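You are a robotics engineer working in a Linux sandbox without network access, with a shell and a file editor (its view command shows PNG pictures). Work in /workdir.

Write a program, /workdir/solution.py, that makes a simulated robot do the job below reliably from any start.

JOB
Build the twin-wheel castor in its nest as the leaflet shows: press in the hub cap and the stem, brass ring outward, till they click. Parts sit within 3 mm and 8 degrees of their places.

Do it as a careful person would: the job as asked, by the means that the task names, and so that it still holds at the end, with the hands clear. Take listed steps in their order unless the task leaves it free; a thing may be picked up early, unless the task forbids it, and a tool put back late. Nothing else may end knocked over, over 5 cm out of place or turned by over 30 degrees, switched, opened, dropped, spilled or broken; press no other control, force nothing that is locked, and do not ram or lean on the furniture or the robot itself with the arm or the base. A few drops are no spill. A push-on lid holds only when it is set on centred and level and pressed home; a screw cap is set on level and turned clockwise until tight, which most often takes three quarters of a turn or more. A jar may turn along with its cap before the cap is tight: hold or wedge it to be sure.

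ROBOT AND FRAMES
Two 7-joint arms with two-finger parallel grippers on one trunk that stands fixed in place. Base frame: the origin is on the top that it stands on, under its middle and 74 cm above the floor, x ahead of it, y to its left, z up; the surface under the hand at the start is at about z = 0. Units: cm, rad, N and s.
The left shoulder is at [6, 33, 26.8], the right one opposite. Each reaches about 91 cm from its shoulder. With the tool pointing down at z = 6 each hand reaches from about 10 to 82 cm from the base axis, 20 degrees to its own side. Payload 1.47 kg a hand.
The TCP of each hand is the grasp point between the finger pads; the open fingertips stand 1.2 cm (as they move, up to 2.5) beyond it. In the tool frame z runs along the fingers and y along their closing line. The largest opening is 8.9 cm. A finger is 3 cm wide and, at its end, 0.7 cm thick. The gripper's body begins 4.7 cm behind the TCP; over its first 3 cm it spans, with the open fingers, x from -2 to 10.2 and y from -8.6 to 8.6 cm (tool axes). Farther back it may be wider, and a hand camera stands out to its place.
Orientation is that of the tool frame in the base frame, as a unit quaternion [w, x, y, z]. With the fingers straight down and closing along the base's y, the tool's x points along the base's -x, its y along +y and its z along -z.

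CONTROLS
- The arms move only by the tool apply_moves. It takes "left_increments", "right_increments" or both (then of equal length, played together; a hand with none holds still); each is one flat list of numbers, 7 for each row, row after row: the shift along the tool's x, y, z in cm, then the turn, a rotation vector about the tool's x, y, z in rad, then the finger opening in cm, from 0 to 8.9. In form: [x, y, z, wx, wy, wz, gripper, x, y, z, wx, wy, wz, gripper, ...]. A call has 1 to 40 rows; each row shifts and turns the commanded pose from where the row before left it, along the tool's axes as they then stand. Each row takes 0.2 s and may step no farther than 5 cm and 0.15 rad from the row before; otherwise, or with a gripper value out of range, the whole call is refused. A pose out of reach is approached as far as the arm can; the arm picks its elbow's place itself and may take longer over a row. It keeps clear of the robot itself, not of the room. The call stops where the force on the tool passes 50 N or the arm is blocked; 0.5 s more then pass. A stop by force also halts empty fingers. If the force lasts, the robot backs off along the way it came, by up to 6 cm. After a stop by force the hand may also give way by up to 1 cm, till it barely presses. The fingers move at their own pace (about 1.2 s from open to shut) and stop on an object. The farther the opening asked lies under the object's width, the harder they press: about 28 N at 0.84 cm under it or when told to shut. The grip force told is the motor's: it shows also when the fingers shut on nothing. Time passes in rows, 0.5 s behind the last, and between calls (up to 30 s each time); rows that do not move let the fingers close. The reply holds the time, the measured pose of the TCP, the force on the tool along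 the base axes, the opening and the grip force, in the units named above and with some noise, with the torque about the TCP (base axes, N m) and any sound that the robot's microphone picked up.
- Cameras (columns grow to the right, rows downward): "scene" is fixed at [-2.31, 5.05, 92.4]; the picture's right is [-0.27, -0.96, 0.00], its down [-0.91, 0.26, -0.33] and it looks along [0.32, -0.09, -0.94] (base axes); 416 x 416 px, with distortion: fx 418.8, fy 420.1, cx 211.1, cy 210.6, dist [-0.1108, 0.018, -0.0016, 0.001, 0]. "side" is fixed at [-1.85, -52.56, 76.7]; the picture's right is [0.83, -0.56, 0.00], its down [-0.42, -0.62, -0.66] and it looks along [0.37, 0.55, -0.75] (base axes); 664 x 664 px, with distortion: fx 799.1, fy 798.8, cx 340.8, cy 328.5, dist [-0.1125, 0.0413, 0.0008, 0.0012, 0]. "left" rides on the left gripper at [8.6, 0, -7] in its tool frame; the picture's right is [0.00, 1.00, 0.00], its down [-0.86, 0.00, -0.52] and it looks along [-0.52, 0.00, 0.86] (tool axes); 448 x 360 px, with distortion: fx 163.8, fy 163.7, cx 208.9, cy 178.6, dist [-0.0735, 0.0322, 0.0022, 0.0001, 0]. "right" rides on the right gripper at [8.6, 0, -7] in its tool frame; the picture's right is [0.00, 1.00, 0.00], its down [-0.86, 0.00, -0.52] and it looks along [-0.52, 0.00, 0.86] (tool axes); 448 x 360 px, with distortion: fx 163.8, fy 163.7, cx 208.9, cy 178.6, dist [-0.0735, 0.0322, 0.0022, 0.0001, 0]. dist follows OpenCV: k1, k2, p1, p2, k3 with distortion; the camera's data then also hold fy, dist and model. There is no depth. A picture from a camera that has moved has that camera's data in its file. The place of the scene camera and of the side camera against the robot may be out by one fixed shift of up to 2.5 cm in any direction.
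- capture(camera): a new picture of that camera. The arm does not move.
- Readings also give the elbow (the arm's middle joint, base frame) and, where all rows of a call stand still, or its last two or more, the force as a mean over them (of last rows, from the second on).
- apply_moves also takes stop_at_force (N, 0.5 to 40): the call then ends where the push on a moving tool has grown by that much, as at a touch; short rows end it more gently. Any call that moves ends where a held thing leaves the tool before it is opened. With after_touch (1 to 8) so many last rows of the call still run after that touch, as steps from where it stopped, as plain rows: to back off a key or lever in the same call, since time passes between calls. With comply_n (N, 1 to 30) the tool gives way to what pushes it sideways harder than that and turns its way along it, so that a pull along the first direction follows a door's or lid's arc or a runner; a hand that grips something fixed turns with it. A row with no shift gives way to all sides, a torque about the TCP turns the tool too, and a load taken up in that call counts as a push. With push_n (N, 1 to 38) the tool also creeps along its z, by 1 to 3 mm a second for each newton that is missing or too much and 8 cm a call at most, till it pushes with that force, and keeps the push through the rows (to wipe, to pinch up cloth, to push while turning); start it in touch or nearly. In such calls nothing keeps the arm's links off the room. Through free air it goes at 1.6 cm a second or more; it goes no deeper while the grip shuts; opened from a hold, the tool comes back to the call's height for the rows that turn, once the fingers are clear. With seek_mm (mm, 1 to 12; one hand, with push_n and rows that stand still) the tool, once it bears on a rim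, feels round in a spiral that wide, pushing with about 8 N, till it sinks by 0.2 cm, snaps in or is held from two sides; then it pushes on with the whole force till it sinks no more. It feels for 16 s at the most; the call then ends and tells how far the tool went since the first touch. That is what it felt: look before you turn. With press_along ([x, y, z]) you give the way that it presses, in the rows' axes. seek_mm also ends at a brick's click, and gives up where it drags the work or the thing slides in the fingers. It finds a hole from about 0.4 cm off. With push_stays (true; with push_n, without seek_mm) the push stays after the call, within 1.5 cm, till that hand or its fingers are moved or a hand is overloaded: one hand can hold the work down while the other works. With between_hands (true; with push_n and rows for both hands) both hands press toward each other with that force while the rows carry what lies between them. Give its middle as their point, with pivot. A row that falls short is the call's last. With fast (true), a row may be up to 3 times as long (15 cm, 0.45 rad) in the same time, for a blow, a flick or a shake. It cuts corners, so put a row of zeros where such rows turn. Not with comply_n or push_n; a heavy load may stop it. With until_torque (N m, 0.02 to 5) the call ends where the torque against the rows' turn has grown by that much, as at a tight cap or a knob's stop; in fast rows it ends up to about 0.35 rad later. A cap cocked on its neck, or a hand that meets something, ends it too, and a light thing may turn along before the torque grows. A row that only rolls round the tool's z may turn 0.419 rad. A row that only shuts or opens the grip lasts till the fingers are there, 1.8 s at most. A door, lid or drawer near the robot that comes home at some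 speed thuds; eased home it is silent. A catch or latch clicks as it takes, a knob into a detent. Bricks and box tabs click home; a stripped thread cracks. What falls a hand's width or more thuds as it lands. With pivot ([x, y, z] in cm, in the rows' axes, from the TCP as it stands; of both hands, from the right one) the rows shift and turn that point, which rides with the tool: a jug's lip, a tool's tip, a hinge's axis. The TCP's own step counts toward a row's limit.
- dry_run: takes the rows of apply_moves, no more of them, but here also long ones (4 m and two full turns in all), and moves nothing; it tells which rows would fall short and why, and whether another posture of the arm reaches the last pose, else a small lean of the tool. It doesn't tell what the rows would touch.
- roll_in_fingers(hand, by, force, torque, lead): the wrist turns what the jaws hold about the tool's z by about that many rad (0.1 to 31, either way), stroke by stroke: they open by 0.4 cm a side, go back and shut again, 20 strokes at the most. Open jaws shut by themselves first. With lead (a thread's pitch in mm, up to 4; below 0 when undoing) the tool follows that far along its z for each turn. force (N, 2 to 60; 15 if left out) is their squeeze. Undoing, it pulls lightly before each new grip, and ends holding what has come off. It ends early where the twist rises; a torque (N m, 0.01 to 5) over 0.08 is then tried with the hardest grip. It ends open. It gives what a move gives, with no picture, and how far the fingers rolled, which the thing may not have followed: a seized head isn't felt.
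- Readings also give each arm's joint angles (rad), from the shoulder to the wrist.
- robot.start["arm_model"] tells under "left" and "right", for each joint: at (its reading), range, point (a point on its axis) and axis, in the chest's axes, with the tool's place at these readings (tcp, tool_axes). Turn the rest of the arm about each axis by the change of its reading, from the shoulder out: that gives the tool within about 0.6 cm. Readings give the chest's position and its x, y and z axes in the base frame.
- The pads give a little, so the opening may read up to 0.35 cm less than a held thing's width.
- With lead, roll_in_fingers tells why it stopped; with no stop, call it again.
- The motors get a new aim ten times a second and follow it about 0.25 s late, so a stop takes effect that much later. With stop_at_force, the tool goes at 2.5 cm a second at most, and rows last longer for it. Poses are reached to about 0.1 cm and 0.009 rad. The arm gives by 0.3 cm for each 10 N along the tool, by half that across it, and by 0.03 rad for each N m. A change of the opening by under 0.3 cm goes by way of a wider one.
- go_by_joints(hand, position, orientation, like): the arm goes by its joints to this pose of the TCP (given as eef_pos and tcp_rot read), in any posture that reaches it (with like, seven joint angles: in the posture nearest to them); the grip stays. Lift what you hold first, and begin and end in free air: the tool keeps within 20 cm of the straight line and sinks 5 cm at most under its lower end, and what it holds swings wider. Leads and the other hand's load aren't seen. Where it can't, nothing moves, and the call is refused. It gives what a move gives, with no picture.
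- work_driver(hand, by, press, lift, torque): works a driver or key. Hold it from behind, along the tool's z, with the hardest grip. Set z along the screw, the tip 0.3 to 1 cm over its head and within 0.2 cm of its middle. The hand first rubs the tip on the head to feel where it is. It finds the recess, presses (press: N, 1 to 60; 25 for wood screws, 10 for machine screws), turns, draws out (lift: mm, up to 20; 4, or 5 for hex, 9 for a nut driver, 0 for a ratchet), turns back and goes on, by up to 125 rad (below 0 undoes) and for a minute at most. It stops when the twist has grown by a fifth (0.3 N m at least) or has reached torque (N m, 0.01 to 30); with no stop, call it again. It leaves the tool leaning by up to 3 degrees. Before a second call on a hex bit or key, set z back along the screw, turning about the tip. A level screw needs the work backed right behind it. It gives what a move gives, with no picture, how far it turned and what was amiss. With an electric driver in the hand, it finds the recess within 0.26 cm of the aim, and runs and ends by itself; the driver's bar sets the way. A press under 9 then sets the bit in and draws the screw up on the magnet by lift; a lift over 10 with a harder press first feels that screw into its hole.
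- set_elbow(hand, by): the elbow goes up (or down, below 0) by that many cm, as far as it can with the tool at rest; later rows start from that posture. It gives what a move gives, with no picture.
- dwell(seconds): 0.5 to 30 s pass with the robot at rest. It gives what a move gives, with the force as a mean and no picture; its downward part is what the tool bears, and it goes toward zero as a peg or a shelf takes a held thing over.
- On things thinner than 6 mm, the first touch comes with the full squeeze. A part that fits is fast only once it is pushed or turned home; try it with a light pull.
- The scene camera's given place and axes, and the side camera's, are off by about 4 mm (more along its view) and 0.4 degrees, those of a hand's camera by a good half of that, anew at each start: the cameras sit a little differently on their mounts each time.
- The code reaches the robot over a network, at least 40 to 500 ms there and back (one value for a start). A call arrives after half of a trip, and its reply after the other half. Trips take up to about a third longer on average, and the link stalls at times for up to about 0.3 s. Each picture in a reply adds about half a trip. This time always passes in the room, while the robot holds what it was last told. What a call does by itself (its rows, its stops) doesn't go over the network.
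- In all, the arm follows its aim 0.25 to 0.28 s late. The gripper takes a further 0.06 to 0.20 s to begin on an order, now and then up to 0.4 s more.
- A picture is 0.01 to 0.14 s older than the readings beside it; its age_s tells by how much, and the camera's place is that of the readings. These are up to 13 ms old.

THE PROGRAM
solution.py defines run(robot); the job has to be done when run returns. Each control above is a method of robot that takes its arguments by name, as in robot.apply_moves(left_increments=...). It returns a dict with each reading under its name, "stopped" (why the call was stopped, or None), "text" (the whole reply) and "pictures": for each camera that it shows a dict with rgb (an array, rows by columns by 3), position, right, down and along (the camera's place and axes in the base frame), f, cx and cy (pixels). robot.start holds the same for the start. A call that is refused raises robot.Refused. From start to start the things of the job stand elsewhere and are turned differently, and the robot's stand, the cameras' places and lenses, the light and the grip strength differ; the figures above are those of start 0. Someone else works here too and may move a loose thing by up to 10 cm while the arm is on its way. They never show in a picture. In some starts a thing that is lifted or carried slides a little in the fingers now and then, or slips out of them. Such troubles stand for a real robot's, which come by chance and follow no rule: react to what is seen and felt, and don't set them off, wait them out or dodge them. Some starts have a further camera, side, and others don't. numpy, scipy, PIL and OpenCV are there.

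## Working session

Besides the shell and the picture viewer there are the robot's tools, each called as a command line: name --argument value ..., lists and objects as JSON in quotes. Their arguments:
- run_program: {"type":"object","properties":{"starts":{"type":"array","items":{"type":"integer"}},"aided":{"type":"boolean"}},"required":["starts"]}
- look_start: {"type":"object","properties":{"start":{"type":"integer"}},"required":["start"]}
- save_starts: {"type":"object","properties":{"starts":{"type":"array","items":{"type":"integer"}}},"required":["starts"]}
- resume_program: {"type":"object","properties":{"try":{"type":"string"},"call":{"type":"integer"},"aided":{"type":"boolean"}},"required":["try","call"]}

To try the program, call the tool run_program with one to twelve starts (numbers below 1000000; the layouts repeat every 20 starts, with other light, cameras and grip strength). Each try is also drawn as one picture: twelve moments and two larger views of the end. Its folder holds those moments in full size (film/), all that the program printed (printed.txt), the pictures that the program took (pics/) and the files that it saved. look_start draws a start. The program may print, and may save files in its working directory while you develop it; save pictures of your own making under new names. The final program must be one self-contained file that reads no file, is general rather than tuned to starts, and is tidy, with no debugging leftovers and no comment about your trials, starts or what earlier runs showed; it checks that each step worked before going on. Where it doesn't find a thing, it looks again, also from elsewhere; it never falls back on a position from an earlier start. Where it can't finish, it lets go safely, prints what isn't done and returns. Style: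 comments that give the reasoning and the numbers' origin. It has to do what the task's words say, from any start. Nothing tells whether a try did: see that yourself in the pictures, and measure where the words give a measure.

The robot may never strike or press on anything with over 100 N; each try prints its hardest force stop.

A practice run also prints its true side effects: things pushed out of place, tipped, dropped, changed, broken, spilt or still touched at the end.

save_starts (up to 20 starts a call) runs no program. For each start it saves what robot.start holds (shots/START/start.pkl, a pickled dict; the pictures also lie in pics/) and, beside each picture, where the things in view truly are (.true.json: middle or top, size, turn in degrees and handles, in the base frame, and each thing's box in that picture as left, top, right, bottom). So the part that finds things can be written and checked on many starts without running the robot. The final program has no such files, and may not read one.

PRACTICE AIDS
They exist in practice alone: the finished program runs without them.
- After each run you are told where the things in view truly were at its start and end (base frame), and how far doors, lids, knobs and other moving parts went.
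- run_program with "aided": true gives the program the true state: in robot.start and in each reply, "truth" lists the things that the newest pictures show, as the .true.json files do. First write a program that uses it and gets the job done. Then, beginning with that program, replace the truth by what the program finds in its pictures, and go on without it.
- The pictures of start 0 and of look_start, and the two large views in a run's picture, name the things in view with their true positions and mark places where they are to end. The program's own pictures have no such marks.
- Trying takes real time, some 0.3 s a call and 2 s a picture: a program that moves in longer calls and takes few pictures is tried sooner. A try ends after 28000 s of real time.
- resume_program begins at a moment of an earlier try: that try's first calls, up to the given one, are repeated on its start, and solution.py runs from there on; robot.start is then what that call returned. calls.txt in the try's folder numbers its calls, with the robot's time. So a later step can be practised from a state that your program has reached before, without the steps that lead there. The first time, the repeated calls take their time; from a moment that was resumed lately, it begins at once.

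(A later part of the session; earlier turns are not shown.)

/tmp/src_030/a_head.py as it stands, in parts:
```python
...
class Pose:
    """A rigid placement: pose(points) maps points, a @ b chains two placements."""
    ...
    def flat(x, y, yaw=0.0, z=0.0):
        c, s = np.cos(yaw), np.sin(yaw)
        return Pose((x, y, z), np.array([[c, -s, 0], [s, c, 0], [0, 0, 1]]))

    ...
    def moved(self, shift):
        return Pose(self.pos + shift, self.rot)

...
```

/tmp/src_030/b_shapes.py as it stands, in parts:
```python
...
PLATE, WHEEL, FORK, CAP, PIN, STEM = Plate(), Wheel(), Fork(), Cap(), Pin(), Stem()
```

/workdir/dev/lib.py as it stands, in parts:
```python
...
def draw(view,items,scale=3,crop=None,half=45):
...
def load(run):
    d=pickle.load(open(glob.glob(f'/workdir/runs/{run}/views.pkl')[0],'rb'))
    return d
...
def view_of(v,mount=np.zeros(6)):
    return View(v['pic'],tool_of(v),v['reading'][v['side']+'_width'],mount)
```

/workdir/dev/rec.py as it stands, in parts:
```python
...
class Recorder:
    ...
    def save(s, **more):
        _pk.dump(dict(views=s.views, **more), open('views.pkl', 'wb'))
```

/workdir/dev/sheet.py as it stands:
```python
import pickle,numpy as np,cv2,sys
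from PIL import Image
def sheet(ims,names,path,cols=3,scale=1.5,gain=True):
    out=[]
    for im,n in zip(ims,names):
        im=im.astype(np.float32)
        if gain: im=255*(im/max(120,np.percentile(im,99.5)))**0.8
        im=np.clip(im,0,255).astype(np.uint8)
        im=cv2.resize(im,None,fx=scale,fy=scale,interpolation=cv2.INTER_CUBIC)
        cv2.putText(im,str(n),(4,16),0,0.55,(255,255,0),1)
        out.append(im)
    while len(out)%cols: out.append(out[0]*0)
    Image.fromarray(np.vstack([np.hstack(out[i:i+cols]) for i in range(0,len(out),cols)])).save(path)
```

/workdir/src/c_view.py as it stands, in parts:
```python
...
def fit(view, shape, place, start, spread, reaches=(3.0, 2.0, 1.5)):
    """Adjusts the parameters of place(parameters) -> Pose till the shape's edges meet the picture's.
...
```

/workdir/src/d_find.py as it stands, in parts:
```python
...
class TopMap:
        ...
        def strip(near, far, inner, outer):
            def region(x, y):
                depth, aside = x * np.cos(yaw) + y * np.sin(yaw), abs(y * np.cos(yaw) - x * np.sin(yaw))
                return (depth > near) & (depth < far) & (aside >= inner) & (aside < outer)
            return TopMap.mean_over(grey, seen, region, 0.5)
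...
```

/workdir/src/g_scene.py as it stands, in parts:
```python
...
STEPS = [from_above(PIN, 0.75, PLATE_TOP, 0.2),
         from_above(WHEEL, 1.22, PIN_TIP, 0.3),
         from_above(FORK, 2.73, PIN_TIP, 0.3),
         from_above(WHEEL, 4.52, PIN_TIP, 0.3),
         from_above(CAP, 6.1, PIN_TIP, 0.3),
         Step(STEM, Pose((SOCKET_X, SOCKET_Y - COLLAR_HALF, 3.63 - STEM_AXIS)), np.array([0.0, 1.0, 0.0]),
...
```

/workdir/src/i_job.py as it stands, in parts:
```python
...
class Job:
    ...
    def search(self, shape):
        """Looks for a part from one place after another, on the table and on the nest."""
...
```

View /workdir/runs/034_start21/film.png

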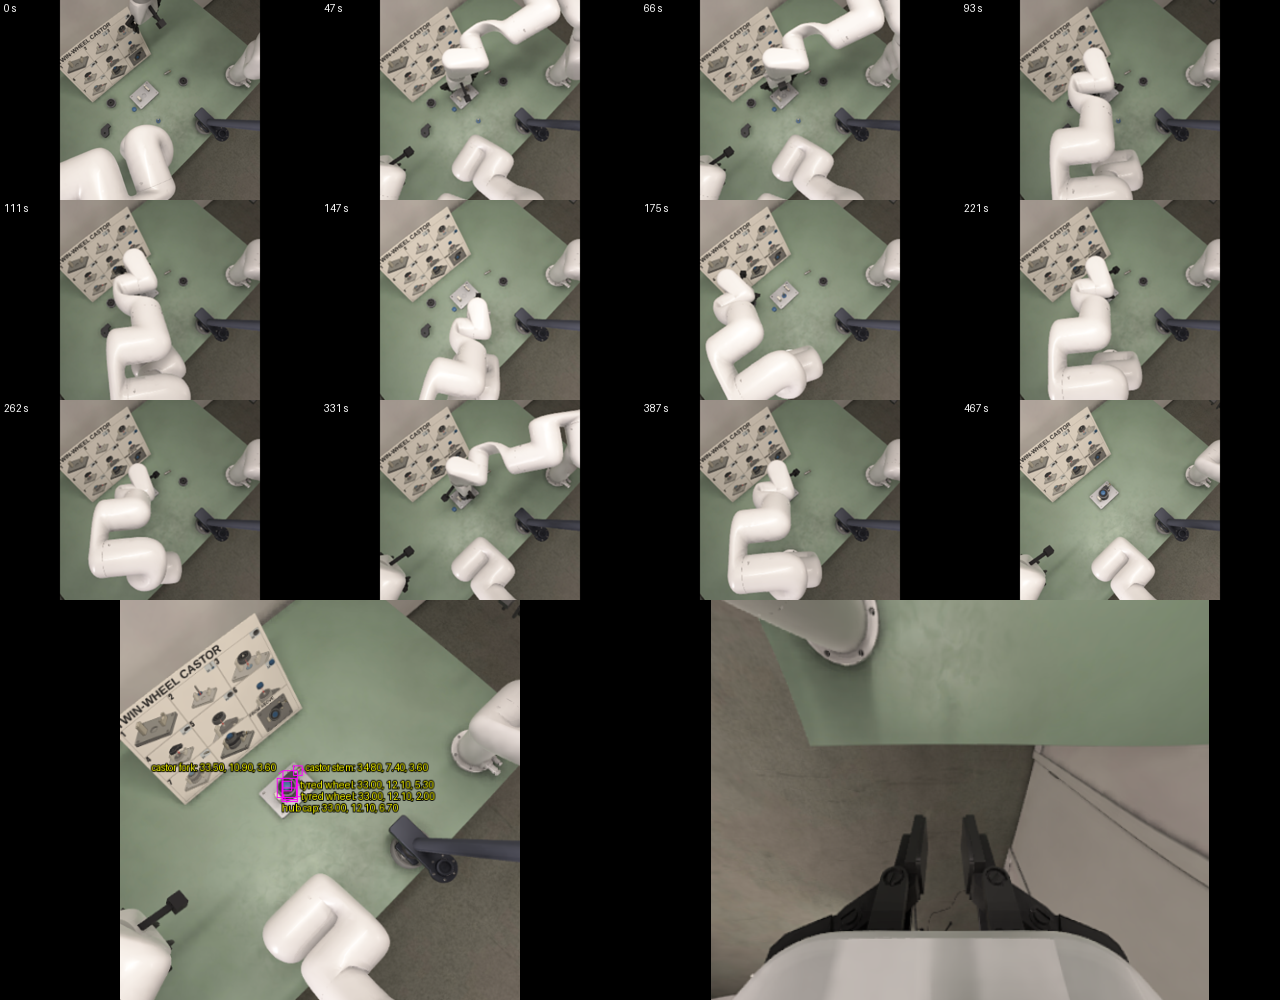

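```bash
cd /workdir; cat dev/notes.sh; ls runs/034_start21 runs/034_start21/film; grep '^#' runs/034_start21/log.txt | cut -c1-170; echo; grep '^#' runs/034_start25/log.txt | cut -c1-170
```

```text
#!/bin/sh
cd /workdir/runs; for d in $1*; do echo "== $d"; grep '^#' $d/log.txt | grep -v '=====' | grep -E "${2:-.}" | cut -c3-170; done
runs/034_start21:
calls.txt
film
film.png
log.txt
pics
printed.txt
solution.py
views.pkl

runs/034_start21/film:
00_0s.png
01_47s.png
02_66s.png
03_93s.png
04_111s.png
05_147s.png
06_175s.png
07_221s.png
08_262s.png
09_331s.png
10_387s.png
11_467s.png
# calibrated right [33.   11.99] 0.002 22
# calibrated left [33.02 11.99] 0.004 20
# ===== axle pin
# took axle pin left yaw 135 lean 0.0 open 0.0 x -0.02 near-far [0.03 0.03] q 0.94 w 0.81
# hop 0 [ 0.   -0.01  2.49] [ 0.6 -0.2  0. ] True
# TROUBLE the axle pin slipped out of the fingers
# seated axle pin [-0.04  0.01] 1.0
# ===== wheel
# took wheel left yaw 135 lean 0.0 open 0.0 x -0.06 near-far [-0.02  0.02] q 0.6 w 5.0
# inhand sag 0.01 0.83 w 5.0
# hop 0 [ 0.07 -0.01  0.03] [ 0.2 -0.4  0. ] True
# seated wheel [ 0.07 -0.02] 0.62
# ===== fork
# took fork left yaw 90 lean -0.0 open 0.0 x -0.37 near-far [-0.06 -0.03] q 0.81 w 4.82
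# inhand sag 0.02 0.81 w 4.82
# hop 0 [-0.07  0.05 -0.  ] [ 0.7 -0.4  0.2] True
# seated fork [-0.07  0.03] 0.6
# ===== wheel
# took wheel right yaw -105 lean 0.0 open 0.0 x -0.09 near-far [-0.08  0.06] q 0.77 w 4.9
# inhand sag -0.0 0.93 w 4.9
# hop 0 [ 0.07 -0.01  0.01] [ 0.3 -0.9  0.7] True
# seated wheel [ 0.06 -0.03] 0.62
# ===== hub cap
# took hub cap left yaw 90 lean 0.0 open 0.0 x -0.1 near-far [-0.14  0.05] q 0.24 w 2.37
# inhand sag 0.02 0.62 w 2.37
# hop 0 [ 0.05 -0.    0.13] [-0.6  0.1  0.8] True
# snap at 11.3 [ 0.14 -0.09  6.1 ]
# ===== stem
# took stem right yaw -101 lean -0.0 open 0.0 x 1.95 near-far [ 0.09 -0.  ] q 0.8 w 1.06
# hop 0 [-0.05 -1.45 -0.02] [-0.4  0.7 -0.3] True
# hop 1 [ 0.07 -0.58  0.04] [-0.2 -0.1 -0.3] False
# snap at 2.8 [ 1.81 -4.51  3.  ]

# calibrated right [33.   -2.99] 0.0007 21
# calibrated left [33. -3.] -0.0043 21
# ===== axle pin
# took axle pin left yaw 135 lean -0.0 open 0.0 x 0.04 near-far [ 0.02 -0.01] q 0.78 w 0.77
# hop 0 [-0.   -0.03 -0.04] [ 0.3 -0.3  0.5] True
# seated axle pin [-0.02  0.01] 1.0
# ===== wheel
# took wheel right yaw -180 lean 0.0 open 0.0 x -0.06 near-far [-0.07 -0.01] q 0.5 w 4.96
# inhand sag 0.0 0.84 w 4.96
# hop 0 [0.05 0.06 0.04] [ 0.1 -0.6  0.4] True
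# seated wheel [0.07 0.09] 0.4
# ===== fork
# took fork left yaw 82 lean -0.0 open 0.0 x -0.31 near-far [-0.04  0.05] q 0.76 w 4.83
# inhand sag 0.0 0.69 w 4.83
# hop 0 [ 0.08 -0.05  0.04] [ 0.5 -0.5 -0.2] True
# seated fork [ 0.03 -0.05] 0.67
# ===== wheel
# TROUBLE the fingers shut at 0.0 cm, not on the wheel
# took wheel left yaw 150 lean 0.0 open 0.0 x -0.05 near-far [-0.06 -0.05] q 0.61 w 4.86
# inhand sag -0.0 0.89 w 4.86
# hop 0 [-0.04 -0.02  0.  ] [-0.5  0.4  0.3] True
# seated wheel [-0.04  0.03] 0.82
# ===== hub cap
# took hub cap right yaw -15 lean 0.0 open 0.0 x -0.04 near-far [-0.1  -0.02] q 0.63 w 2.38
# inhand sag 0.03 0.84 w 2.38
# hop 0 [0.05 0.06 0.14] [-0.1 -0.4  0.4] True
# snap at 9.3 [0.06 0.05 6.09]
# ===== stem
# took stem right yaw -110 lean -0.0 open 0.0 x 1.82 near-far [-0.17 -0.12] q 0.63 w 1.08
# hop 0 [-0.07 -0.47  0.03] [-0.1 -0.1 -0.3] False
# snap at 3.8 [ 1.78 -4.53  2.95]
```

```bash
cd /workdir; python3 - <<'E'
import pickle,glob,numpy as np
for f in sorted(glob.glob('runs/030_start*/views.pkl')):
    d=pickle.load(open(f,'rb'))
    out=[]
    for v in d['views']:
        for t in v['truth'] or []:
            if t['name']=='castor fork':
                out.append((v['tag'][:5],tuple(np.round(t['centre'],1)),{k:t[k] for k in t if 'turn' in k or 'yaw' in k}))
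    print(f); 
    last=None
    for o in out:
        if o[1:]!=last: print('  ',o[0],[float(x) for x in o[1]],o[2])
        last=o[1:]
    break
print([t for t in d['views'][-1]['truth'] if t['name']=='castor fork'])
E
```

```text
runs/030_start11/views.pkl
   surve [28.6, 12.4, 0.9] {'yaw': 79.0}
   fork [28.5, 12.3, 0.9] {'yaw': -9.0}
   fork [28.5, 10.1, 9.3] {'yaw': -34.0}
   fork [28.5, 0.8, 3.7] {'yaw': 131.0}
   wheel [28.5, 0.7, 3.7] {'yaw': 128.0}
   stem [28.6, 0.8, 3.7] {'yaw': 128.0}
[{'name': 'castor fork', 'centre': [28.6, 0.8, 3.7], 'size': [1.8, 4.8, 6.3], 'yaw': 128.0, 'tilt': 90, 'foot_top_z': [2.7, 4.6]}]
```

run_program --starts '[32,33,34,35,36,37,38,39,40,41,42,43]' --aided false

```text
start 32: the program ran to its end; ended at 458 s after 326 calls; force stops 0; side effects: none; picture: runs/035_start32/film.png
truly, at the start (base frame, cm): axle pin middle [28.3, 32.0, 3.0], turned 145.0 degrees; tyred wheel middle [46.9, 29.0, 0.8], turned 166.0 degrees; tyred wheel middle [22.5, -27.8, 0.8], turned 156.0 degrees; castor fork middle [35.3, 26.6, 0.9], turned 105.0 degrees; hub cap middle [26.3, -13.6, 0.6], turned -29.0 degrees; castor stem middle [27.1, -5.1, 0.7], turned 12.0 degrees; leaflet middle [49.8, -4.9, 13.3], turned -98.0 degrees
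truly, at the end (base frame, cm): axle pin middle [32.9, 2.1, 3.7], turned 82.0 degrees; tyred wheel middle [32.9, 2.0, 2.0], turned 89.0 degrees; tyred wheel middle [32.9, 2.0, 5.3], turned 145.0 degrees; castor fork middle [33.4, 0.9, 3.6], turned 97.0 degrees; hub cap middle [32.9, 2.1, 6.7], turned 42.0 degrees; castor stem middle [34.7, -2.6, 3.6], turned 1.0 degrees
Step 6: there was no room to take the stem.
The castor is built.

start 33: the program ran to its end; ended at 600 s after 340 calls; force stops 0; side effects: none; picture: runs/035_start33/film.png
truly, at the start (base frame, cm): axle pin middle [26.1, 6.4, 3.0], turned -156.0 degrees; tyred wheel middle [31.6, 26.1, 0.8], turned 91.0 degrees; tyred wheel middle [12.8, 2.8, 0.8], turned 22.0 degrees; castor fork middle [18.8, 41.3, 0.9], turned 152.0 degrees; hub cap middle [37.2, -14.1, 0.6], turned -68.0 degrees; castor stem middle [36.0, -3.4, 0.7], turned -42.0 degrees; leaflet middle [54.3, 23.4, 13.3], turned -75.0 degrees
truly, at the end (base frame, cm): axle pin middle [27.9, 17.1, 3.7], turned 170.0 degrees; tyred wheel middle [27.9, 17.0, 5.3], turned 91.0 degrees; tyred wheel middle [27.9, 17.1, 2.0], turned 30.0 degrees; castor fork middle [28.4, 15.9, 3.6], turned 106.0 degrees; hub cap middle [27.9, 17.1, 6.7], turned -13.0 degrees; castor stem middle [29.7, 12.4, 3.6], turned 0.0 degrees
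Step 2: the fingers met something beside the wheel.
Step 3: there was no room to take the fork.
The castor is built.

start 34: the program ran to its end; ended at 533 s after 355 calls; force stops 0; side effects: none; picture: runs/035_start34/film.png
truly, at the start (base frame, cm): axle pin middle [13.7, 16.1, 3.0], turned 168.0 degrees; tyred wheel middle [27.2, 15.7, 0.8], turned 176.0 degrees; tyred wheel middle [26.6, -2.8, 0.8], turned -102.0 degrees; castor fork middle [35.8, 30.5, 0.9], turned 133.0 degrees; hub cap middle [25.8, 7.2, 0.6], turned 1.0 degrees; castor stem middle [40.2, 2.9, 0.7], turned -25.0 degrees; leaflet middle [54.3, 12.7, 13.3], turned -87.0 degrees
truly, at the end (base frame, cm): axle pin middle [33.0, 7.1, 3.7], turned -175.0 degrees; tyred wheel middle [33.0, 7.1, 2.0], turned 162.0 degrees; tyred wheel middle [32.9, 7.1, 5.3], turned -57.0 degrees; castor fork middle [33.4, 5.9, 3.6], turned 95.0 degrees; hub cap middle [33.0, 7.1, 6.7], turned -88.0 degrees; castor stem middle [34.7, 2.4, 3.6], turned 0.0 degrees
Step 4: the fingers shut at 0.0 cm, not on the wheel.
Step 6: there was no room to take the stem.
The castor is built.

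start 35: the program ran to its end; ended at 385 s after 286 calls; force stops 0; side effects: none; picture: runs/035_start35/film.png
truly, at the start (base frame, cm): axle pin middle [10.2, 11.9, 3.0], turned -68.0 degrees; tyred wheel middle [25.3, 5.5, 0.8], turned -90.0 degrees; tyred wheel middle [15.5, -8.3, 0.8], turned 99.0 degrees; castor fork middle [24.3, 17.5, 0.9], turned 151.0 degrees; hub cap middle [22.7, -6.6, 0.6], turned -80.0 degrees; castor stem middle [29.3, -7.5, 0.7], turned -34.0 degrees; leaflet middle [53.8, -9.2, 13.3], turned -77.0 degrees
truly, at the end (base frame, cm): axle pin middle [33.0, 2.1, 3.7], turned -85.0 degrees; tyred wheel middle [33.0, 2.0, 2.0], turned -180.0 degrees; tyred wheel middle [33.0, 2.0, 5.3], turned 115.0 degrees; castor fork middle [33.5, 0.9, 3.6], turned 96.0 degrees; hub cap middle [33.0, 2.1, 6.7], turned -34.0 degrees; castor stem middle [34.8, -2.6, 3.6], turned 1.0 degrees
The castor is built.

start 36: the program ran to its end; ended at 529 s after 336 calls; force stops 0; side effects: none; picture: runs/035_start36/film.png
truly, at the start (base frame, cm): axle pin middle [41.7, 0.0, 3.0], turned -67.0 degrees; tyred wheel middle [32.0, 10.6, 0.8], turned 178.0 degrees; tyred wheel middle [38.6, -23.2, 0.8], turned 61.0 degrees; castor fork middle [37.1, 24.4, 0.9], turned 90.0 degrees; hub cap middle [23.7, -8.2, 0.6], turned 151.0 degrees; castor stem middle [35.1, -15.6, 0.7], turned 17.0 degrees; leaflet middle [60.6, 2.7, 13.3], turned -78.0 degrees
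truly, at the end (base frame, cm): axle pin middle [33.0, 2.1, 3.7], turned -115.0 degrees; tyred wheel middle [33.0, 2.1, 2.0], turned -123.0 degrees; tyred wheel middle [33.0, 2.1, 5.3], turned 123.0 degrees; castor fork middle [33.5, 0.9, 3.6], turned 98.0 degrees; hub cap middle [33.0, 2.0, 6.7], turned -166.0 degrees; castor stem middle [34.8, -2.6, 3.6], turned 0.0 degrees
Step 2: the wheel slipped out of the fingers.
The castor is built.

start 37: the program ran to its end; ended at 455 s after 304 calls; force stops 0; side effects: none; picture: runs/035_start37/film.png
truly, at the start (base frame, cm): axle pin middle [24.6, -6.6, 3.0], turned -124.0 degrees; tyred wheel middle [40.2, -20.7, 0.8], turned 163.0 degrees; tyred wheel middle [41.1, -6.5, 0.8], turned -112.0 degrees; castor fork middle [32.9, 10.0, 0.9], turned 136.0 degrees; hub cap middle [15.5, 0.1, 0.6], turned -43.0 degrees; castor stem middle [24.5, -16.5, 0.7], turned 3.0 degrees; leaflet middle [58.7, -9.3, 13.3], turned -95.0 degrees
truly, at the end (base frame, cm): axle pin middle [33.0, -7.9, 3.7], turned -103.0 degrees; tyred wheel middle [32.9, -7.9, 2.0], turned -170.0 degrees; tyred wheel middle [33.0, -8.0, 5.3], turned 168.0 degrees; castor fork middle [33.4, -9.1, 3.6], turned 101.0 degrees; hub cap middle [33.0, -7.9, 6.7], turned 15.0 degrees; castor stem middle [34.7, -12.6, 3.6], turned 0.0 degrees
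Step 2: the fingers met something beside the wheel.
The castor is built.

start 38: the program ran to its end; ended at 421 s after 311 calls; force stops 0; side effects: none; picture: runs/035_start38/film.png
truly, at the start (base frame, cm): axle pin middle [21.6, 20.0, 3.0], turned 124.0 degrees; tyred wheel middle [33.7, 3.4, 0.8], turned 69.0 degrees; tyred wheel middle [27.8, -19.6, 0.8], turned -172.0 degrees; castor fork middle [31.3, 15.1, 0.9], turned 135.0 degrees; hub cap middle [16.5, -12.9, 0.6], turned 91.0 degrees; castor stem middle [33.8, -21.8, 0.7], turned -24.0 degrees; leaflet middle [58.4, -9.1, 13.3], turned -104.0 degrees
truly, at the end (base frame, cm): axle pin middle [33.0, -7.9, 3.7], turned 100.0 degrees; tyred wheel middle [33.0, -7.9, 5.3], turned 33.0 degrees; tyred wheel middle [33.0, -7.9, 2.0], turned -128.0 degrees; castor fork middle [33.4, -9.1, 3.6], turned 95.0 degrees; hub cap middle [33.0, -7.9, 6.7], turned 119.0 degrees; castor stem middle [34.7, -12.6, 3.6], turned 0.0 degrees
Step 2: the fingers met something beside the wheel.
The castor is built.

start 39: the program ran to its end; ended at 431 s after 292 calls; force stops 0; side effects: none; picture: runs/035_start39/film.png
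truly, at the start (base frame, cm): axle pin middle [16.9, 29.6, 3.0], turned 43.0 degrees; tyred wheel middle [20.5, 6.7, 0.8], turned 31.0 degrees; tyred wheel middle [11.3, 0.2, 0.8], turned -128.0 degrees; castor fork middle [28.6, 21.9, 0.9], turned 158.0 degrees; hub cap middle [13.1, 17.9, 0.6], turned -132.0 degrees; castor stem middle [27.9, -3.2, 0.7], turned -14.0 degrees; leaflet middle [47.2, 2.6, 13.3], turned -95.0 degrees
truly, at the end (base frame, cm): axle pin middle [28.0, 7.1, 3.7], turned -15.0 degrees; tyred wheel middle [28.0, 7.1, 5.3], turned -56.0 degrees; tyred wheel middle [28.0, 7.1, 2.0], turned 142.0 degrees; castor fork middle [28.5, 5.9, 3.6], turned 92.0 degrees; hub cap middle [28.0, 7.1, 6.7], turned -100.0 degrees; castor stem middle [29.8, 2.4, 3.6], turned 1.0 degrees
Step 3: the fingers shut at 0.01 cm, not on the fork.
The castor is built.

start 40: the program ran to its end; ended at 375 s after 248 calls; force stops 0; side effects: none; picture: runs/035_start40/film.png
truly, at the start (base frame, cm): axle pin middle [21.0, 4.9, 3.0], turned -33.0 degrees; tyred wheel middle [34.5, 5.7, 0.8], turned 59.0 degrees; tyred wheel middle [35.1, -17.9, 0.8], turned 167.0 degrees; castor fork middle [32.5, 16.7, 0.9], turned 112.0 degrees; hub cap middle [30.0, -29.6, 0.6], turned 143.0 degrees; castor stem middle [28.6, -24.1, 0.7], turned 3.0 degrees; leaflet middle [60.0, 1.8, 13.3], turned -85.0 degrees
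truly, at the end (base frame, cm): axle pin middle [33.0, -2.9, 3.7], turned -62.0 degrees; tyred wheel middle [33.0, -2.9, 2.0], turned 59.0 degrees; tyred wheel middle [33.0, -3.0, 5.3], turned -131.0 degrees; castor fork middle [33.5, -4.1, 3.6], turned 98.0 degrees; hub cap middle [33.0, -2.9, 6.7], turned -81.0 degrees; castor stem middle [34.8, -7.6, 3.6], turned 1.0 degrees
The castor is built.

start 41: the program ran to its end; ended at 454 s after 255 calls; force stops 0; side effects: none; picture: runs/035_start41/film.png
truly, at the start (base frame, cm): axle pin middle [18.2, 15.8, 3.0], turned 61.0 degrees; tyred wheel middle [42.4, 27.2, 0.8], turned 153.0 degrees; tyred wheel middle [24.2, -8.8, 0.8], turned -25.0 degrees; castor fork middle [33.0, 38.6, 0.9], turned 87.0 degrees; hub cap middle [31.5, 20.7, 0.6], turned -150.0 degrees; castor stem middle [33.9, -6.4, 0.7], turned -12.0 degrees; leaflet middle [58.7, 13.0, 13.3], turned -92.0 degrees
truly, at the end (base frame, cm): axle pin middle [32.9, 12.1, 3.7], turned 44.0 degrees; tyred wheel middle [32.9, 12.0, 5.3], turned 107.0 degrees; tyred wheel middle [32.9, 12.1, 2.0], turned -10.0 degrees; castor fork middle [33.4, 10.9, 3.6], turned 96.0 degrees; hub cap middle [32.9, 12.0, 6.7], turned -152.0 degrees; castor stem middle [34.7, 7.4, 3.6], turned 0.0 degrees
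The castor is built.

start 42: the program ran to its end; ended at 1369 s after 712 calls; force stops 0; side effects: none; picture: runs/035_start42/film.png
truly, at the start (base frame, cm): axle pin middle [16.7, 4.3, 3.0], turned 138.0 degrees; tyred wheel middle [33.8, 18.2, 0.8], turned 133.0 degrees; tyred wheel middle [10.5, -9.8, 0.8], turned -178.0 degrees; castor fork middle [17.0, 17.7, 0.9], turned 117.0 degrees; hub cap middle [21.6, -13.7, 0.6], turned 59.0 degrees; castor stem middle [10.0, -18.5, 0.7], turned -33.0 degrees; leaflet middle [49.8, -8.5, 13.3], turned -87.0 degrees
truly, at the end (base frame, cm): axle pin middle [22.9, -2.9, 3.7], turned 101.0 degrees; tyred wheel middle [22.9, -3.0, 2.0], turned 44.0 degrees; tyred wheel middle [22.9, -3.0, 5.3], turned 175.0 degrees; castor fork middle [23.4, -4.1, 3.6], turned 99.0 degrees; hub cap middle [22.9, -2.9, 6.7], turned 73.0 degrees; castor stem middle [24.7, -7.6, 3.6], turned 1.0 degrees; armrest sleeve middle [36.4, 87.5, 8.1], turned -87.0 degrees
Step 3: the fork slipped out of the fingers.
Step 3: the fork slipped out of the fingers.
Step 3: the fingers met something beside the fork.
Step 4: the wheel has slid in the fingers.
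Step 4: the wheel slipped out of the fingers.
Step 6: there was no room to take the stem.
The castor is built.

start 43: the program ran to its end; ended at 379 s after 252 calls; force stops 0; side effects: none; picture: runs/035_start43/film.png
truly, at the start (base frame, cm): axle pin middle [20.7, 18.6, 3.0], turned 61.0 degrees; tyred wheel middle [41.0, 4.7, 0.8], turned 147.0 degrees; tyred wheel middle [21.5, 6.8, 0.8], turned -139.0 degrees; castor fork middle [38.7, 22.2, 0.9], turned 74.0 degrees; hub cap middle [38.9, -16.0, 0.6], turned 51.0 degrees; castor stem middle [37.4, -6.3, 0.7], turned -43.0 degrees; leaflet middle [56.3, 11.9, 13.3], turned -91.0 degrees
truly, at the end (base frame, cm): axle pin middle [33.0, 2.1, 3.7], turned 33.0 degrees; tyred wheel middle [33.0, 2.1, 5.3], turned 56.0 degrees; tyred wheel middle [33.1, 2.1, 2.0], turned -168.0 degrees; castor fork middle [33.5, 0.9, 3.6], turned 98.0 degrees; hub cap middle [33.0, 2.1, 6.7], turned 113.0 degrees; castor stem middle [34.9, -2.6, 3.6], turned 1.0 degrees
The castor is built.
```

```bash
cd /workdir; grep '^#' runs/035_start42/log.txt | cut -c1-170; echo; grep '^#' runs/035_start36/log.txt | cut -c1-150 | head -20
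```

```text
# calibrated right [22.99 -3.01] -0.0005 21
# calibrated left [23.   -3.01] -0.0001 21
# ===== axle pin
# took axle pin left yaw 120 lean 0.0 open 0.0 x 0.03 near-far [ 0.   -0.06] q 0.98 w 0.8
# hop 0 [ 0.04 -0.    0.79] [-1.5  0.3  0.3] True
# hop 1 [0.03 0.09 0.79] [ 0.5 -0.3  0.5] True
# hop 2 [-0.02 -0.09  0.8 ] [-0.3  0.3  0.4] True
# hop 3 [-0.08 -0.02  0.8 ] [-0.7  0.   0.8] True
# hop 4 [0.06 0.1  0.78] [-0.3 -0.3  1.1] True
# hop 5 [ 0.03 -0.07  1.07] [ 0.5 -0.5 -0.2] True
# hop 6 [-0.05  0.    0.78] [ 0.3 -0.7  0.4] True
# hop 7 [0.07 0.08 0.78] [-0.6  0.3  0.8] True
# hop 8 [-0.1  -0.11  0.79] [0.3 0.7 1.2] True
# hop 9 [0.08 0.09 0.77] [-0.6 -0.3  0.1] True
# seated axle pin [0.09 0.15] 1.0
# ===== wheel
# took wheel left yaw 180 lean 0.0 open 0.0 x -0.01 near-far [-0.04  0.06] q 0.58 w 4.98
# inhand sag 0.01 0.85 w 4.98
# hop 0 [0.03 0.02 0.02] [-0.2 -0.7  0.5] True
# seated wheel [ 0.02 -0.04] 0.64
# ===== fork
# took fork right yaw -53 lean 0.0 open 0.0 x 0.28 near-far [-0.08 -0.1 ] q 0.79 w 4.85
# TROUBLE the fork slipped out of the fingers
# seated fork [-0.06  0.08] 0.24
# seated fork [0.34 0.16] 0.24
# seated fork [0.21 0.11] 0.26
# spots [[19.7, 8.7, 0.9], [20.0, 8.8, 0.8]]
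# stray fork v 32 4 q 0.72 [19.6  8.3  0.7] tilt 4 true None
# seated wheel [ 0.03 -0.03] 0.65
# took fork left yaw 108 lean 0.0 open 0.0 x -0.42 near-far [-0.05 -0.05] q 0.74 w 4.84
# TROUBLE the fork slipped out of the fingers
# seated fork [-0.07 -0.21] 0.27
# seated fork [ 0.17 -0.16] 0.29
# seated fork [-0.18 -0.07] 0.32
# spots [[16.8, 9.0, 1.5]]
# stray fork v 47 4 q 0.58 [16.9  8.8  1.5] tilt 93 true None
# move away fork left lean 0.0 pitch 0.0 w 7.5
# set down [24. 14.  0.] lean -0.0 z 3.1 low -0.2 False
# stray fork v 51 4 q 0.57 [24.2 14.7  1.5] tilt 86 true None
# move away fork left lean -0.6 pitch 1.41 w 7.5
# set down [30. 17.  0.] lean 0.81 z 2.5 low 0.46 False
# stray fork v 55 4 q 0.65 [29.9 17.2  0.8] tilt 5 true None
# seated wheel [ 0.01 -0.05] 0.62
# TROUBLE the fingers met something beside the fork
# took fork left yaw 129 lean 0.0 open 0.0 x -0.32 near-far [-0.11  0.04] q 0.77 w 4.85
# inhand sag 0.0 0.8 w 4.85
# hop 0 [-0.   -0.12  0.02] [ 0.7 -0.3  0.6] True
# seated fork [-0.01 -0.1 ] 0.63
# ===== wheel
# took wheel right yaw -105 lean -0.0 open 0.0 x -0.04 near-far [-0.08 -0.05] q 0.79 w 4.97
# inhand sag 0.6 0.78 w 4.97
# TROUBLE the wheel has slid in the fingers
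# set down [ 30. -24.   0.] lean -0.0 z 3.14 low 0.6 True
# seated wheel [ 0.05 -0.14] 0.14
# seated wheel [0.03 0.08] 0.07
# seated wheel [-0.29 -0.06] 0.2
# spots [[29.9, -24.4, 0.8], [29.5, -24.0, 0.8]]
# stray wheel v 77 4 q 0.68 [ 29.6 -24.2   0.6] tilt 25 true None
# seated fork [0.01 0.02] 0.52
# took wheel right yaw -135 lean 0.0 open 0.0 x -0.03 near-far [-0.08 -0.03] q 0.71 w 4.95
# TROUBLE the wheel slipped out of the fingers
# seated wheel [ 0.02 -0.1 ] 0.13
# seated wheel [ 0.52 -0.08] 0.13
# seated wheel [-0.33 -0.05] 0.16
# spots [[28.6, -20.2, 0.8], [28.5, -20.2, 0.8]]
# stray wheel v 92 4 q 0.68 [ 28.5 -20.    0.6] tilt 24 true None
# seated fork [0.02 0.02] 0.52
# took wheel right yaw -135 lean -0.0 open 0.0 x -0.04 near-far [-0.1   0.08] q 0.67 w 5.0
# inhand sag -0.0 0.66 w 5.0
# hop 0 [-0.05  0.04  0.32] [0.  0.4 0.7] True
# hop 1 [-0.06  0.02  0.36] [-0.1  0.1  0.7] True
# hop 2 [0.1  0.03 0.37] [-0.7 -0.5  0.5] True
# hop 3 [-0.11 -0.05  0.31] [ 0.6  1.2 -0.8] True
# hop 4 [0.1  0.12 0.31] [1.1 0.  0.5] True
# hop 5 [ 0.02 -0.16  0.41] [0.2 1.5 0.6] True
# hop 6 [-0.12  0.09  0.34] [-0.2 -0.3  0.6] True
# hop 7 [ 0.11 -0.03  0.33] [-0.8  0.2  0.4] True
# hop 8 [-0.06 -0.08  0.31] [-0.3 -0.1  0.8] True
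# hop 9 [0.05 0.1  0.36] [-0.1  0.3  0.8] True
# seated wheel [0.08 0.07] 0.63
# ===== hub cap
# took hub cap right yaw -105 lean -0.0 open 0.0 x -0.04 near-far [-0.13 -0.08] q 0.5 w 2.34
# inhand sag -0.01 0.76 w 2.34
# hop 0 [0.06 0.01 0.14] [0.2 0.2 1.3] True
# snap at 11.9 [0.12 0.12 6.09]
# ===== stem
# move away stem left lean 0.0 pitch 0.0 w 1.1
# set down [24. 14.  0.] lean 0.0 z 2.75 low 0.06 False
# TROUBLE there was no room to take the stem
# took stem left yaw 133 lean 0.0 open 0.0 x -2.03 near-far [-0.08  0.04] q 0.61 w 1.08
# hop 0 [ 0.02 -0.36  0.03] [-0.5  0.4  1. ] False
# snap at 4.0 [ 1.86 -4.42  2.97]

# calibrated right [32.99  1.99] -0.0041 23
# calibrated left [33.01  1.99] 0.0052 22
# ===== axle pin
# took axle pin left yaw 135 lean 0.0 open 0.0 x 0.06 near-far [-0.    0.06] q 0.76 w 0.79
# hop 0 [ 0.03 -0.09  0.03] [ 0.7  0.1 -0.2] True
# seated axle pin [-0.    0.05] 1.0
# ===== wheel
# took wheel left yaw 90 lean -0.0 open 0.0 x -0.11 near-far [-0.11  0.05] q 0.47 w 5.0
# inhand sag 0.01 0.76 w 4.97
# TROUBLE the wheel slipped out of the fingers
# seated wheel [-0.31  0.07] 0.18
# seated wheel [-0.17 -0.09] 0.21
# seated wheel [0.08 0.22] 0.21
# spots [[39.7, 16.6, 0.8], [40.0, 17.0, 0.8]]
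# stray wheel v 28 4 q 0.59 [39.7 16.5  0.7] tilt 8 true None
# seated axle pin [-0.02  0.02] 1.0
# took wheel left yaw 150 lean -0.0 open 0.0 x -0.05 near-far [-0.08 -0.01] q 0.53 w 4.95
# inhand sag 0.09 0.91 w 4.91
# hop 0 [-0.1   0.    0.14] [-0.1  0.2  0.2] True
# seated wheel [-0.12 -0.  ] 0.73
```

View /workdir/runs/035_start42/film.png

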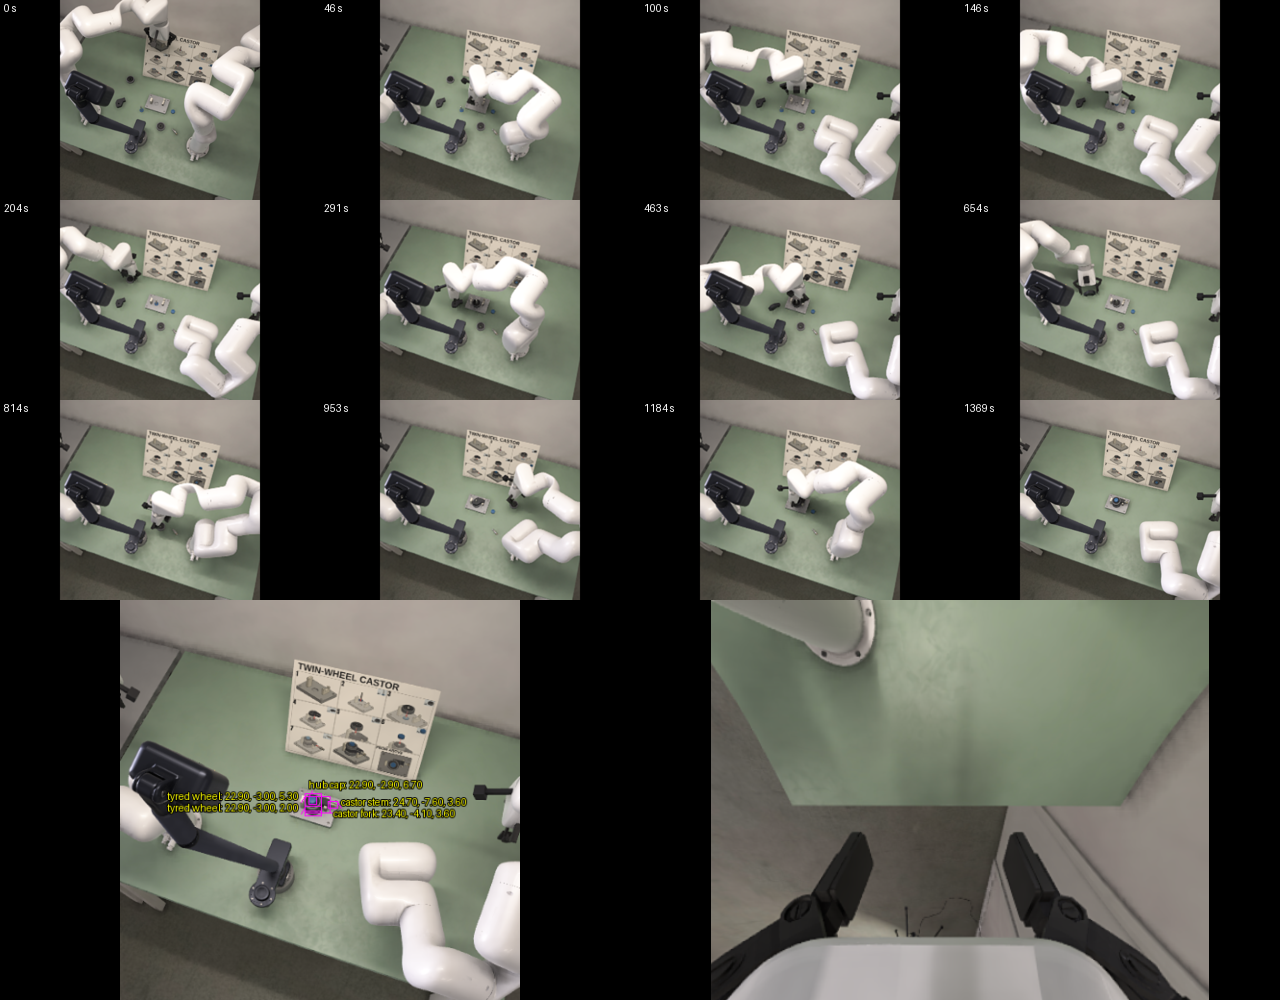

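```bash
cd /workdir; python3 - <<'E'
import glob,re,collections,numpy as np
S=collections.defaultdict(list);T=collections.defaultdict(list);H=collections.defaultdict(list);SN=collections.defaultdict(list);G=collections.defaultdict(list);C=[]
for f in sorted(glob.glob('runs/03[045]_start*/log.txt')):
    tag='';hop=None
    for l in open(f):
        if not l.startswith('#'): continue
        if '=====' in l: tag=l[8:].strip()
        m=re.match(r'# seated (.*?) \[(.*?)\] (\S+)',l)
        if m: S[m[1]].append((float(m[3]),round(float(np.linalg.norm([float(x) for x in m[2].split()])),2)))
        m=re.match(r'# took (.*?) (left|right).* q (\S+)',l)
        if m: T[m[1]].append(float(m[3]))
        m=re.match(r'# hop (\d+)',l)
        if m:
            if m[1]=='0': H[tag].append(0)
            else: H[tag][-1]=int(m[1])
        m=re.match(r'# snap at (\S+)',l)
        if m: SN[tag].append(float(m[1]))
        m=re.search(r'sag (\S+) (\S+)',l)
        if m: G[tag].append((float(m[2]),float(m[1])))
        if 'calibrated' in l: C.append(int(l.split()[-1]))
for k,v in S.items(): print('seated',k,sorted(v)[:34])
for k,v in T.items(): print('took',k,sorted(v)[:8])
for k,v in H.items(): print('hops',k,collections.Counter(v))
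for k,v in SN.items(): print('snap',k,sorted(v))
for k,v in G.items(): print('sag',k,sorted(v)[:6], sorted(s for a,s in v)[-5:])
print(sorted(C))
E
```

```text
seated axle pin [(0.73, 0.02), (0.73, 0.09), (0.79, 0.12), (0.91, 0.11), (0.94, 0.05), (0.94, 0.06), (0.97, 0.19), (1.0, 0.02), (1.0, 0.03), (1.0, 0.03), (1.0, 0.03), (1.0, 0.03), (1.0, 0.04), (1.0, 0.04), (1.0, 0.05), (1.0, 0.05), (1.0, 0.05), (1.0, 0.05), (1.0, 0.06), (1.0, 0.06), (1.0, 0.06), (1.0, 0.06), (1.0, 0.07), (1.0, 0.08), (1.0, 0.09), (1.0, 0.11), (1.0, 0.11), (1.0, 0.12), (1.0, 0.16), (1.0, 0.17)]
seated wheel [(0.07, 0.09), (0.13, 0.1), (0.13, 0.53), (0.14, 0.15), (0.16, 0.33), (0.18, 0.32), (0.2, 0.3), (0.21, 0.19), (0.21, 0.23), (0.37, 0.2), (0.39, 0.11), (0.39, 0.15), (0.4, 0.09), (0.4, 0.11), (0.45, 0.04), (0.46, 0.16), (0.54, 0.08), (0.54, 0.11), (0.56, 0.04), (0.57, 0.04), (0.57, 0.06), (0.58, 0.06), (0.59, 0.06), (0.59, 0.16), (0.59, 0.17), (0.6, 0.09), (0.61, 0.08), (0.61, 0.1), (0.62, 0.01), (0.62, 0.02), (0.62, 0.03), (0.62, 0.05), (0.62, 0.07), (0.62, 0.07)]
seated fork [(0.24, 0.1), (0.24, 0.38), (0.26, 0.24), (0.27, 0.22), (0.29, 0.23), (0.32, 0.19), (0.5, 0.05), (0.5, 0.06), (0.52, 0.02), (0.52, 0.03), (0.52, 0.05), (0.56, 0.06), (0.58, 0.12), (0.6, 0.08), (0.61, 0.0), (0.62, 0.07), (0.62, 0.13), (0.63, 0.1), (0.65, 0.03), (0.67, 0.06), (0.67, 0.08), (0.67, 0.08), (0.68, 0.04), (0.68, 0.07), (0.69, 0.13), (0.69, 0.14), (0.7, 0.12), (0.7, 0.17), (0.73, 0.06), (0.74, 0.09), (0.75, 0.07), (0.75, 0.09), (0.76, 0.11), (0.79, 0.11)]
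took axle pin [0.64, 0.66, 0.68, 0.68, 0.74, 0.74, 0.74, 0.75]
took wheel [0.4, 0.4, 0.46, 0.46, 0.47, 0.48, 0.49, 0.5]
took fork [0.56, 0.62, 0.63, 0.64, 0.64, 0.68, 0.68, 0.71]
took hub cap [0.13, 0.19, 0.24, 0.25, 0.36, 0.39, 0.4, 0.4]
took stem [0.53, 0.58, 0.61, 0.63, 0.66, 0.68, 0.68, 0.73]
hops axle pin Counter({0: 26, 1: 2, 9: 1})
hops wheel Counter({0: 56, 1: 1, 9: 1})
hops fork Counter({0: 27, 6: 1, 1: 1})
hops hub cap Counter({0: 30})
hops stem Counter({0: 23, 1: 6})
snap hub cap [7.3, 7.7, 7.8, 7.8, 8.0, 8.0, 8.1, 8.2, 8.4, 9.0, 9.0, 9.1, 9.1, 9.3, 9.6, 9.7, 9.8, 9.8, 9.9, 9.9, 10.1, 10.7, 10.8, 11.0, 11.0, 11.3, 11.4, 11.7, 11.9]
snap stem [1.3, 1.7, 2.1, 2.7, 2.7, 2.8, 2.8, 3.0, 3.1, 3.5, 3.7, 3.7, 3.8, 3.8, 3.9, 3.9, 3.9, 4.0, 4.0, 4.1, 4.5, 4.6, 4.6, 4.7, 4.9, 5.0, 5.0, 5.7, 6.0]
sag wheel [(0.64, 0.02), (0.66, -0.0), (0.7, 0.0), (0.7, 0.02), (0.72, -0.01), (0.72, 0.0)] [0.02, 0.02, 0.02, 0.09, 0.6]
sag fork [(0.64, 0.01), (0.66, -0.0), (0.66, 0.01), (0.67, 0.0), (0.67, 0.0), (0.68, -0.0)] [0.01, 0.01, 0.01, 0.02, 0.08]
sag hub cap [(0.46, -0.01), (0.46, 0.15), (0.5, -0.12), (0.58, -0.08), (0.6, 0.14), (0.61, 0.05)] [0.05, 0.05, 0.05, 0.14, 0.15]
[19, 20, 20, 20, 20, 20, 20, 20, 20, 20, 20, 21, 21, 21, 21, 21, 21, 21, 21, 21, 21, 21, 21, 21, 21, 21, 22, 22, 22, 22, 22, 22, 22, 22, 22, 22, 22, 22, 22, 22, 22, 22, 22, 22, 22, 22, 22, 23, 23, 23, 23, 23, 23, 23, 23, 23, 23, 23]
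```

```bash
cd /workdir; grep -B1 -A12 -E '^# seated wheel .* 0\.(3[0-9]?|4[0-6]?)$' runs/03[045]_start*/log.txt | grep -E 'seated|view [0-9]' | sed -E 's/ t[0-9.]+ p.*(view [0-9]+)/ \1/' | cut -c1-120; cat dev/show.py; cat dev/lib.py
```

```text
runs/034_start25/log.txt-129 captu r  | view 20
runs/034_start25/log.txt:# seated wheel [0.07 0.09] 0.4
runs/034_start25/log.txt-136 captu l  | view 21
runs/034_start28/log.txt-124 captu r  | view 20
runs/034_start28/log.txt:# seated wheel [0.08 0.08] 0.39
runs/034_start28/log.txt-128 captu r  | view 21
runs/034_start28/log.txt-# seated wheel [0.09 0.02] 0.6
runs/034_start29/log.txt-116 captu r  | view 20
runs/034_start29/log.txt:# seated wheel [-0.03 -0.03] 0.45
runs/034_start29/log.txt-123 captu l  | view 21
runs/034_start30/log.txt-125 captu r  | view 20
runs/034_start30/log.txt:# seated wheel [0.07 0.13] 0.39
runs/034_start30/log.txt-129 captu r  | view 21
runs/034_start30/log.txt-# seated wheel [0.11 0.13] 0.59
runs/035_start37/log.txt-145 captu r  | view 22
runs/035_start37/log.txt:# seated wheel [-0.11  0.11] 0.46
runs/035_start37/log.txt-152 captu l  | view 23
runs/035_start38/log.txt-150 captu r  | view 22
runs/035_start38/log.txt:# seated wheel [0.13 0.15] 0.37
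runs/035_start38/log.txt-154 captu r  | view 23
runs/035_start38/log.txt-# seated wheel [0.14 0.08] 0.59
runs/035_start41/log.txt-120 captu r  | view 20
runs/035_start41/log.txt:# seated wheel [-0.05  0.08] 0.4
runs/035_start41/log.txt-128 captu l  | view 21
from lib import *
# usage: show.py run idx idx ... ; crops round the fingers
def crop(run,i,half=60,scale=3,at=None):
    d=load(run); r=d['views'][i]; v=view_of(r,d.get('mounts',{}).get(r['side'],np.zeros(6)))
    im=draw(v,[],scale,v.tool([0,0,3.5]) if at is None else at,half) if half else draw(v,[],scale)
    cv2.putText(im,f"{run} v{i} {r['tag']}",(4,14),0,0.5,(255,255,0),1); return im
if __name__=='__main__':
    ims=[]; half=60; scale=3; cols=4
    for a in sys.argv[1:]:
        if a.startswith('h'): half=int(a[1:]); scale=max(1,round(180/half)) if half else 1
        elif a.startswith('c'): cols=int(a[1:])
        elif '_' in a: run=a
        else: ims.append(crop(run,int(a),half,scale))
    while len(ims)%cols: ims.append(ims[0]*0)
    Image.fromarray(np.vstack([np.hstack(ims[i:i+cols]) for i in range(0,len(ims),cols)])).save('/workdir/v/a.png')
import glob,pickle,json,sys,time
import numpy as np
from PIL import Image
sys.path.insert(0,'/workdir/dev')
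from sheet import sheet
src=''.join(open(f).read() for f in sorted(glob.glob('/workdir/src/[a-y]_*.py')))
exec(compile(src,'src','exec'),globals())
def given_tool(p):
    M=np.array([p['right'],p['down'],p['along']],float).T
    u,_,vt=np.linalg.svd(M)
    return Pose(p['position'],u@vt)@CAMERA_ON_TOOL.inv
def truth(s):
    th={}
    for f in glob.glob(f'/workdir/shots/{s%20}/pics/*.true.json'):
        for t in json.load(open(f))['things']: th[(t['name'],tuple(t['centre']))]=t
    return list(th.values())
NAMES={'axle pin':PIN,'tyred wheel':WHEEL,'castor fork':FORK,'hub cap':CAP,'castor stem':STEM}
def draw(view,items,scale=3,crop=None,half=45):
    im=np.clip(255*(np.maximum(view.image,0)*0.55)**0.75,0,255).astype(np.uint8)
    im=cv2.resize(im,None,fx=scale,fy=scale,interpolation=cv2.INTER_CUBIC)
    for shape,pose in items:
        e=shape.edges(pose.inv(view.camera.pos))
        for uv in view.project(pose(e.points)):
            c=np.round((uv+0.5)*scale-0.5).astype(int)
            if abs(c).max()<1e4: cv2.circle(im,(int(c[0]),int(c[1])),1,(255,0,0),-1)
    if crop is not None:
        c=((view.project(crop)+0.5)*scale).astype(np.float32)
        im=cv2.getRectSubPix(im,(2*half*scale,2*half*scale),(float(np.clip(c[0],0,im.shape[1]-1)),float(np.clip(c[1],0,im.shape[0]-1))))
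    return im
def load(run):
    d=pickle.load(open(glob.glob(f'/workdir/runs/{run}/views.pkl')[0],'rb'))
    return d
def tool_of(v):
    r=v['reading']; s=v['side']; w,x,y,z=r[s+'_tcp_rot']
    return Pose(r[s+'_eef_pos'],Rotation.from_quat([x,y,z,w]).as_matrix())
def view_of(v,mount=np.zeros(6)):
    return View(v['pic'],tool_of(v),v['reading'][v['side']+'_width'],mount)
```

```bash
cd /workdir/dev; cat > t_seat.py <<'E'
from lib import *
import re
ims=[]
for run,i in [('034_start25',20),('034_start28',20),('034_start28',21),('034_start30',20),('035_start38',22),('035_start41',20),('035_start42',23),('035_start42',71)]:
    d=load(run); r=d['views'][i]; v=view_of(r,d['mounts'][r['side']]); p,y=d['nests'][r['side']]
    nest=Pose.flat(p[0],p[1],y)
    best=None
    for k in (1,3):
        seat=nest@STEPS[k].seat
        off,a=fit(v,WHEEL,lambda off: seat.moved([*off,0]),(0,0),(.3,.3))
        if best is None or a>best[0]: best=(a,seat.moved([*off,0]),k)
    im=draw(v,[(WHEEL,best[1])],4,best[1].pos,42); cv2.putText(im,f"{run} {i} k{best[2]} {best[0]:.2f}",(4,14),0,.5,(255,255,0),1); ims.append(im)
Image.fromarray(np.vstack([np.hstack(ims[i:i+4]) for i in (0,4)])).save('/workdir/v/a.png')
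E
python3 t_seat.py
```

```text
(no output)
```

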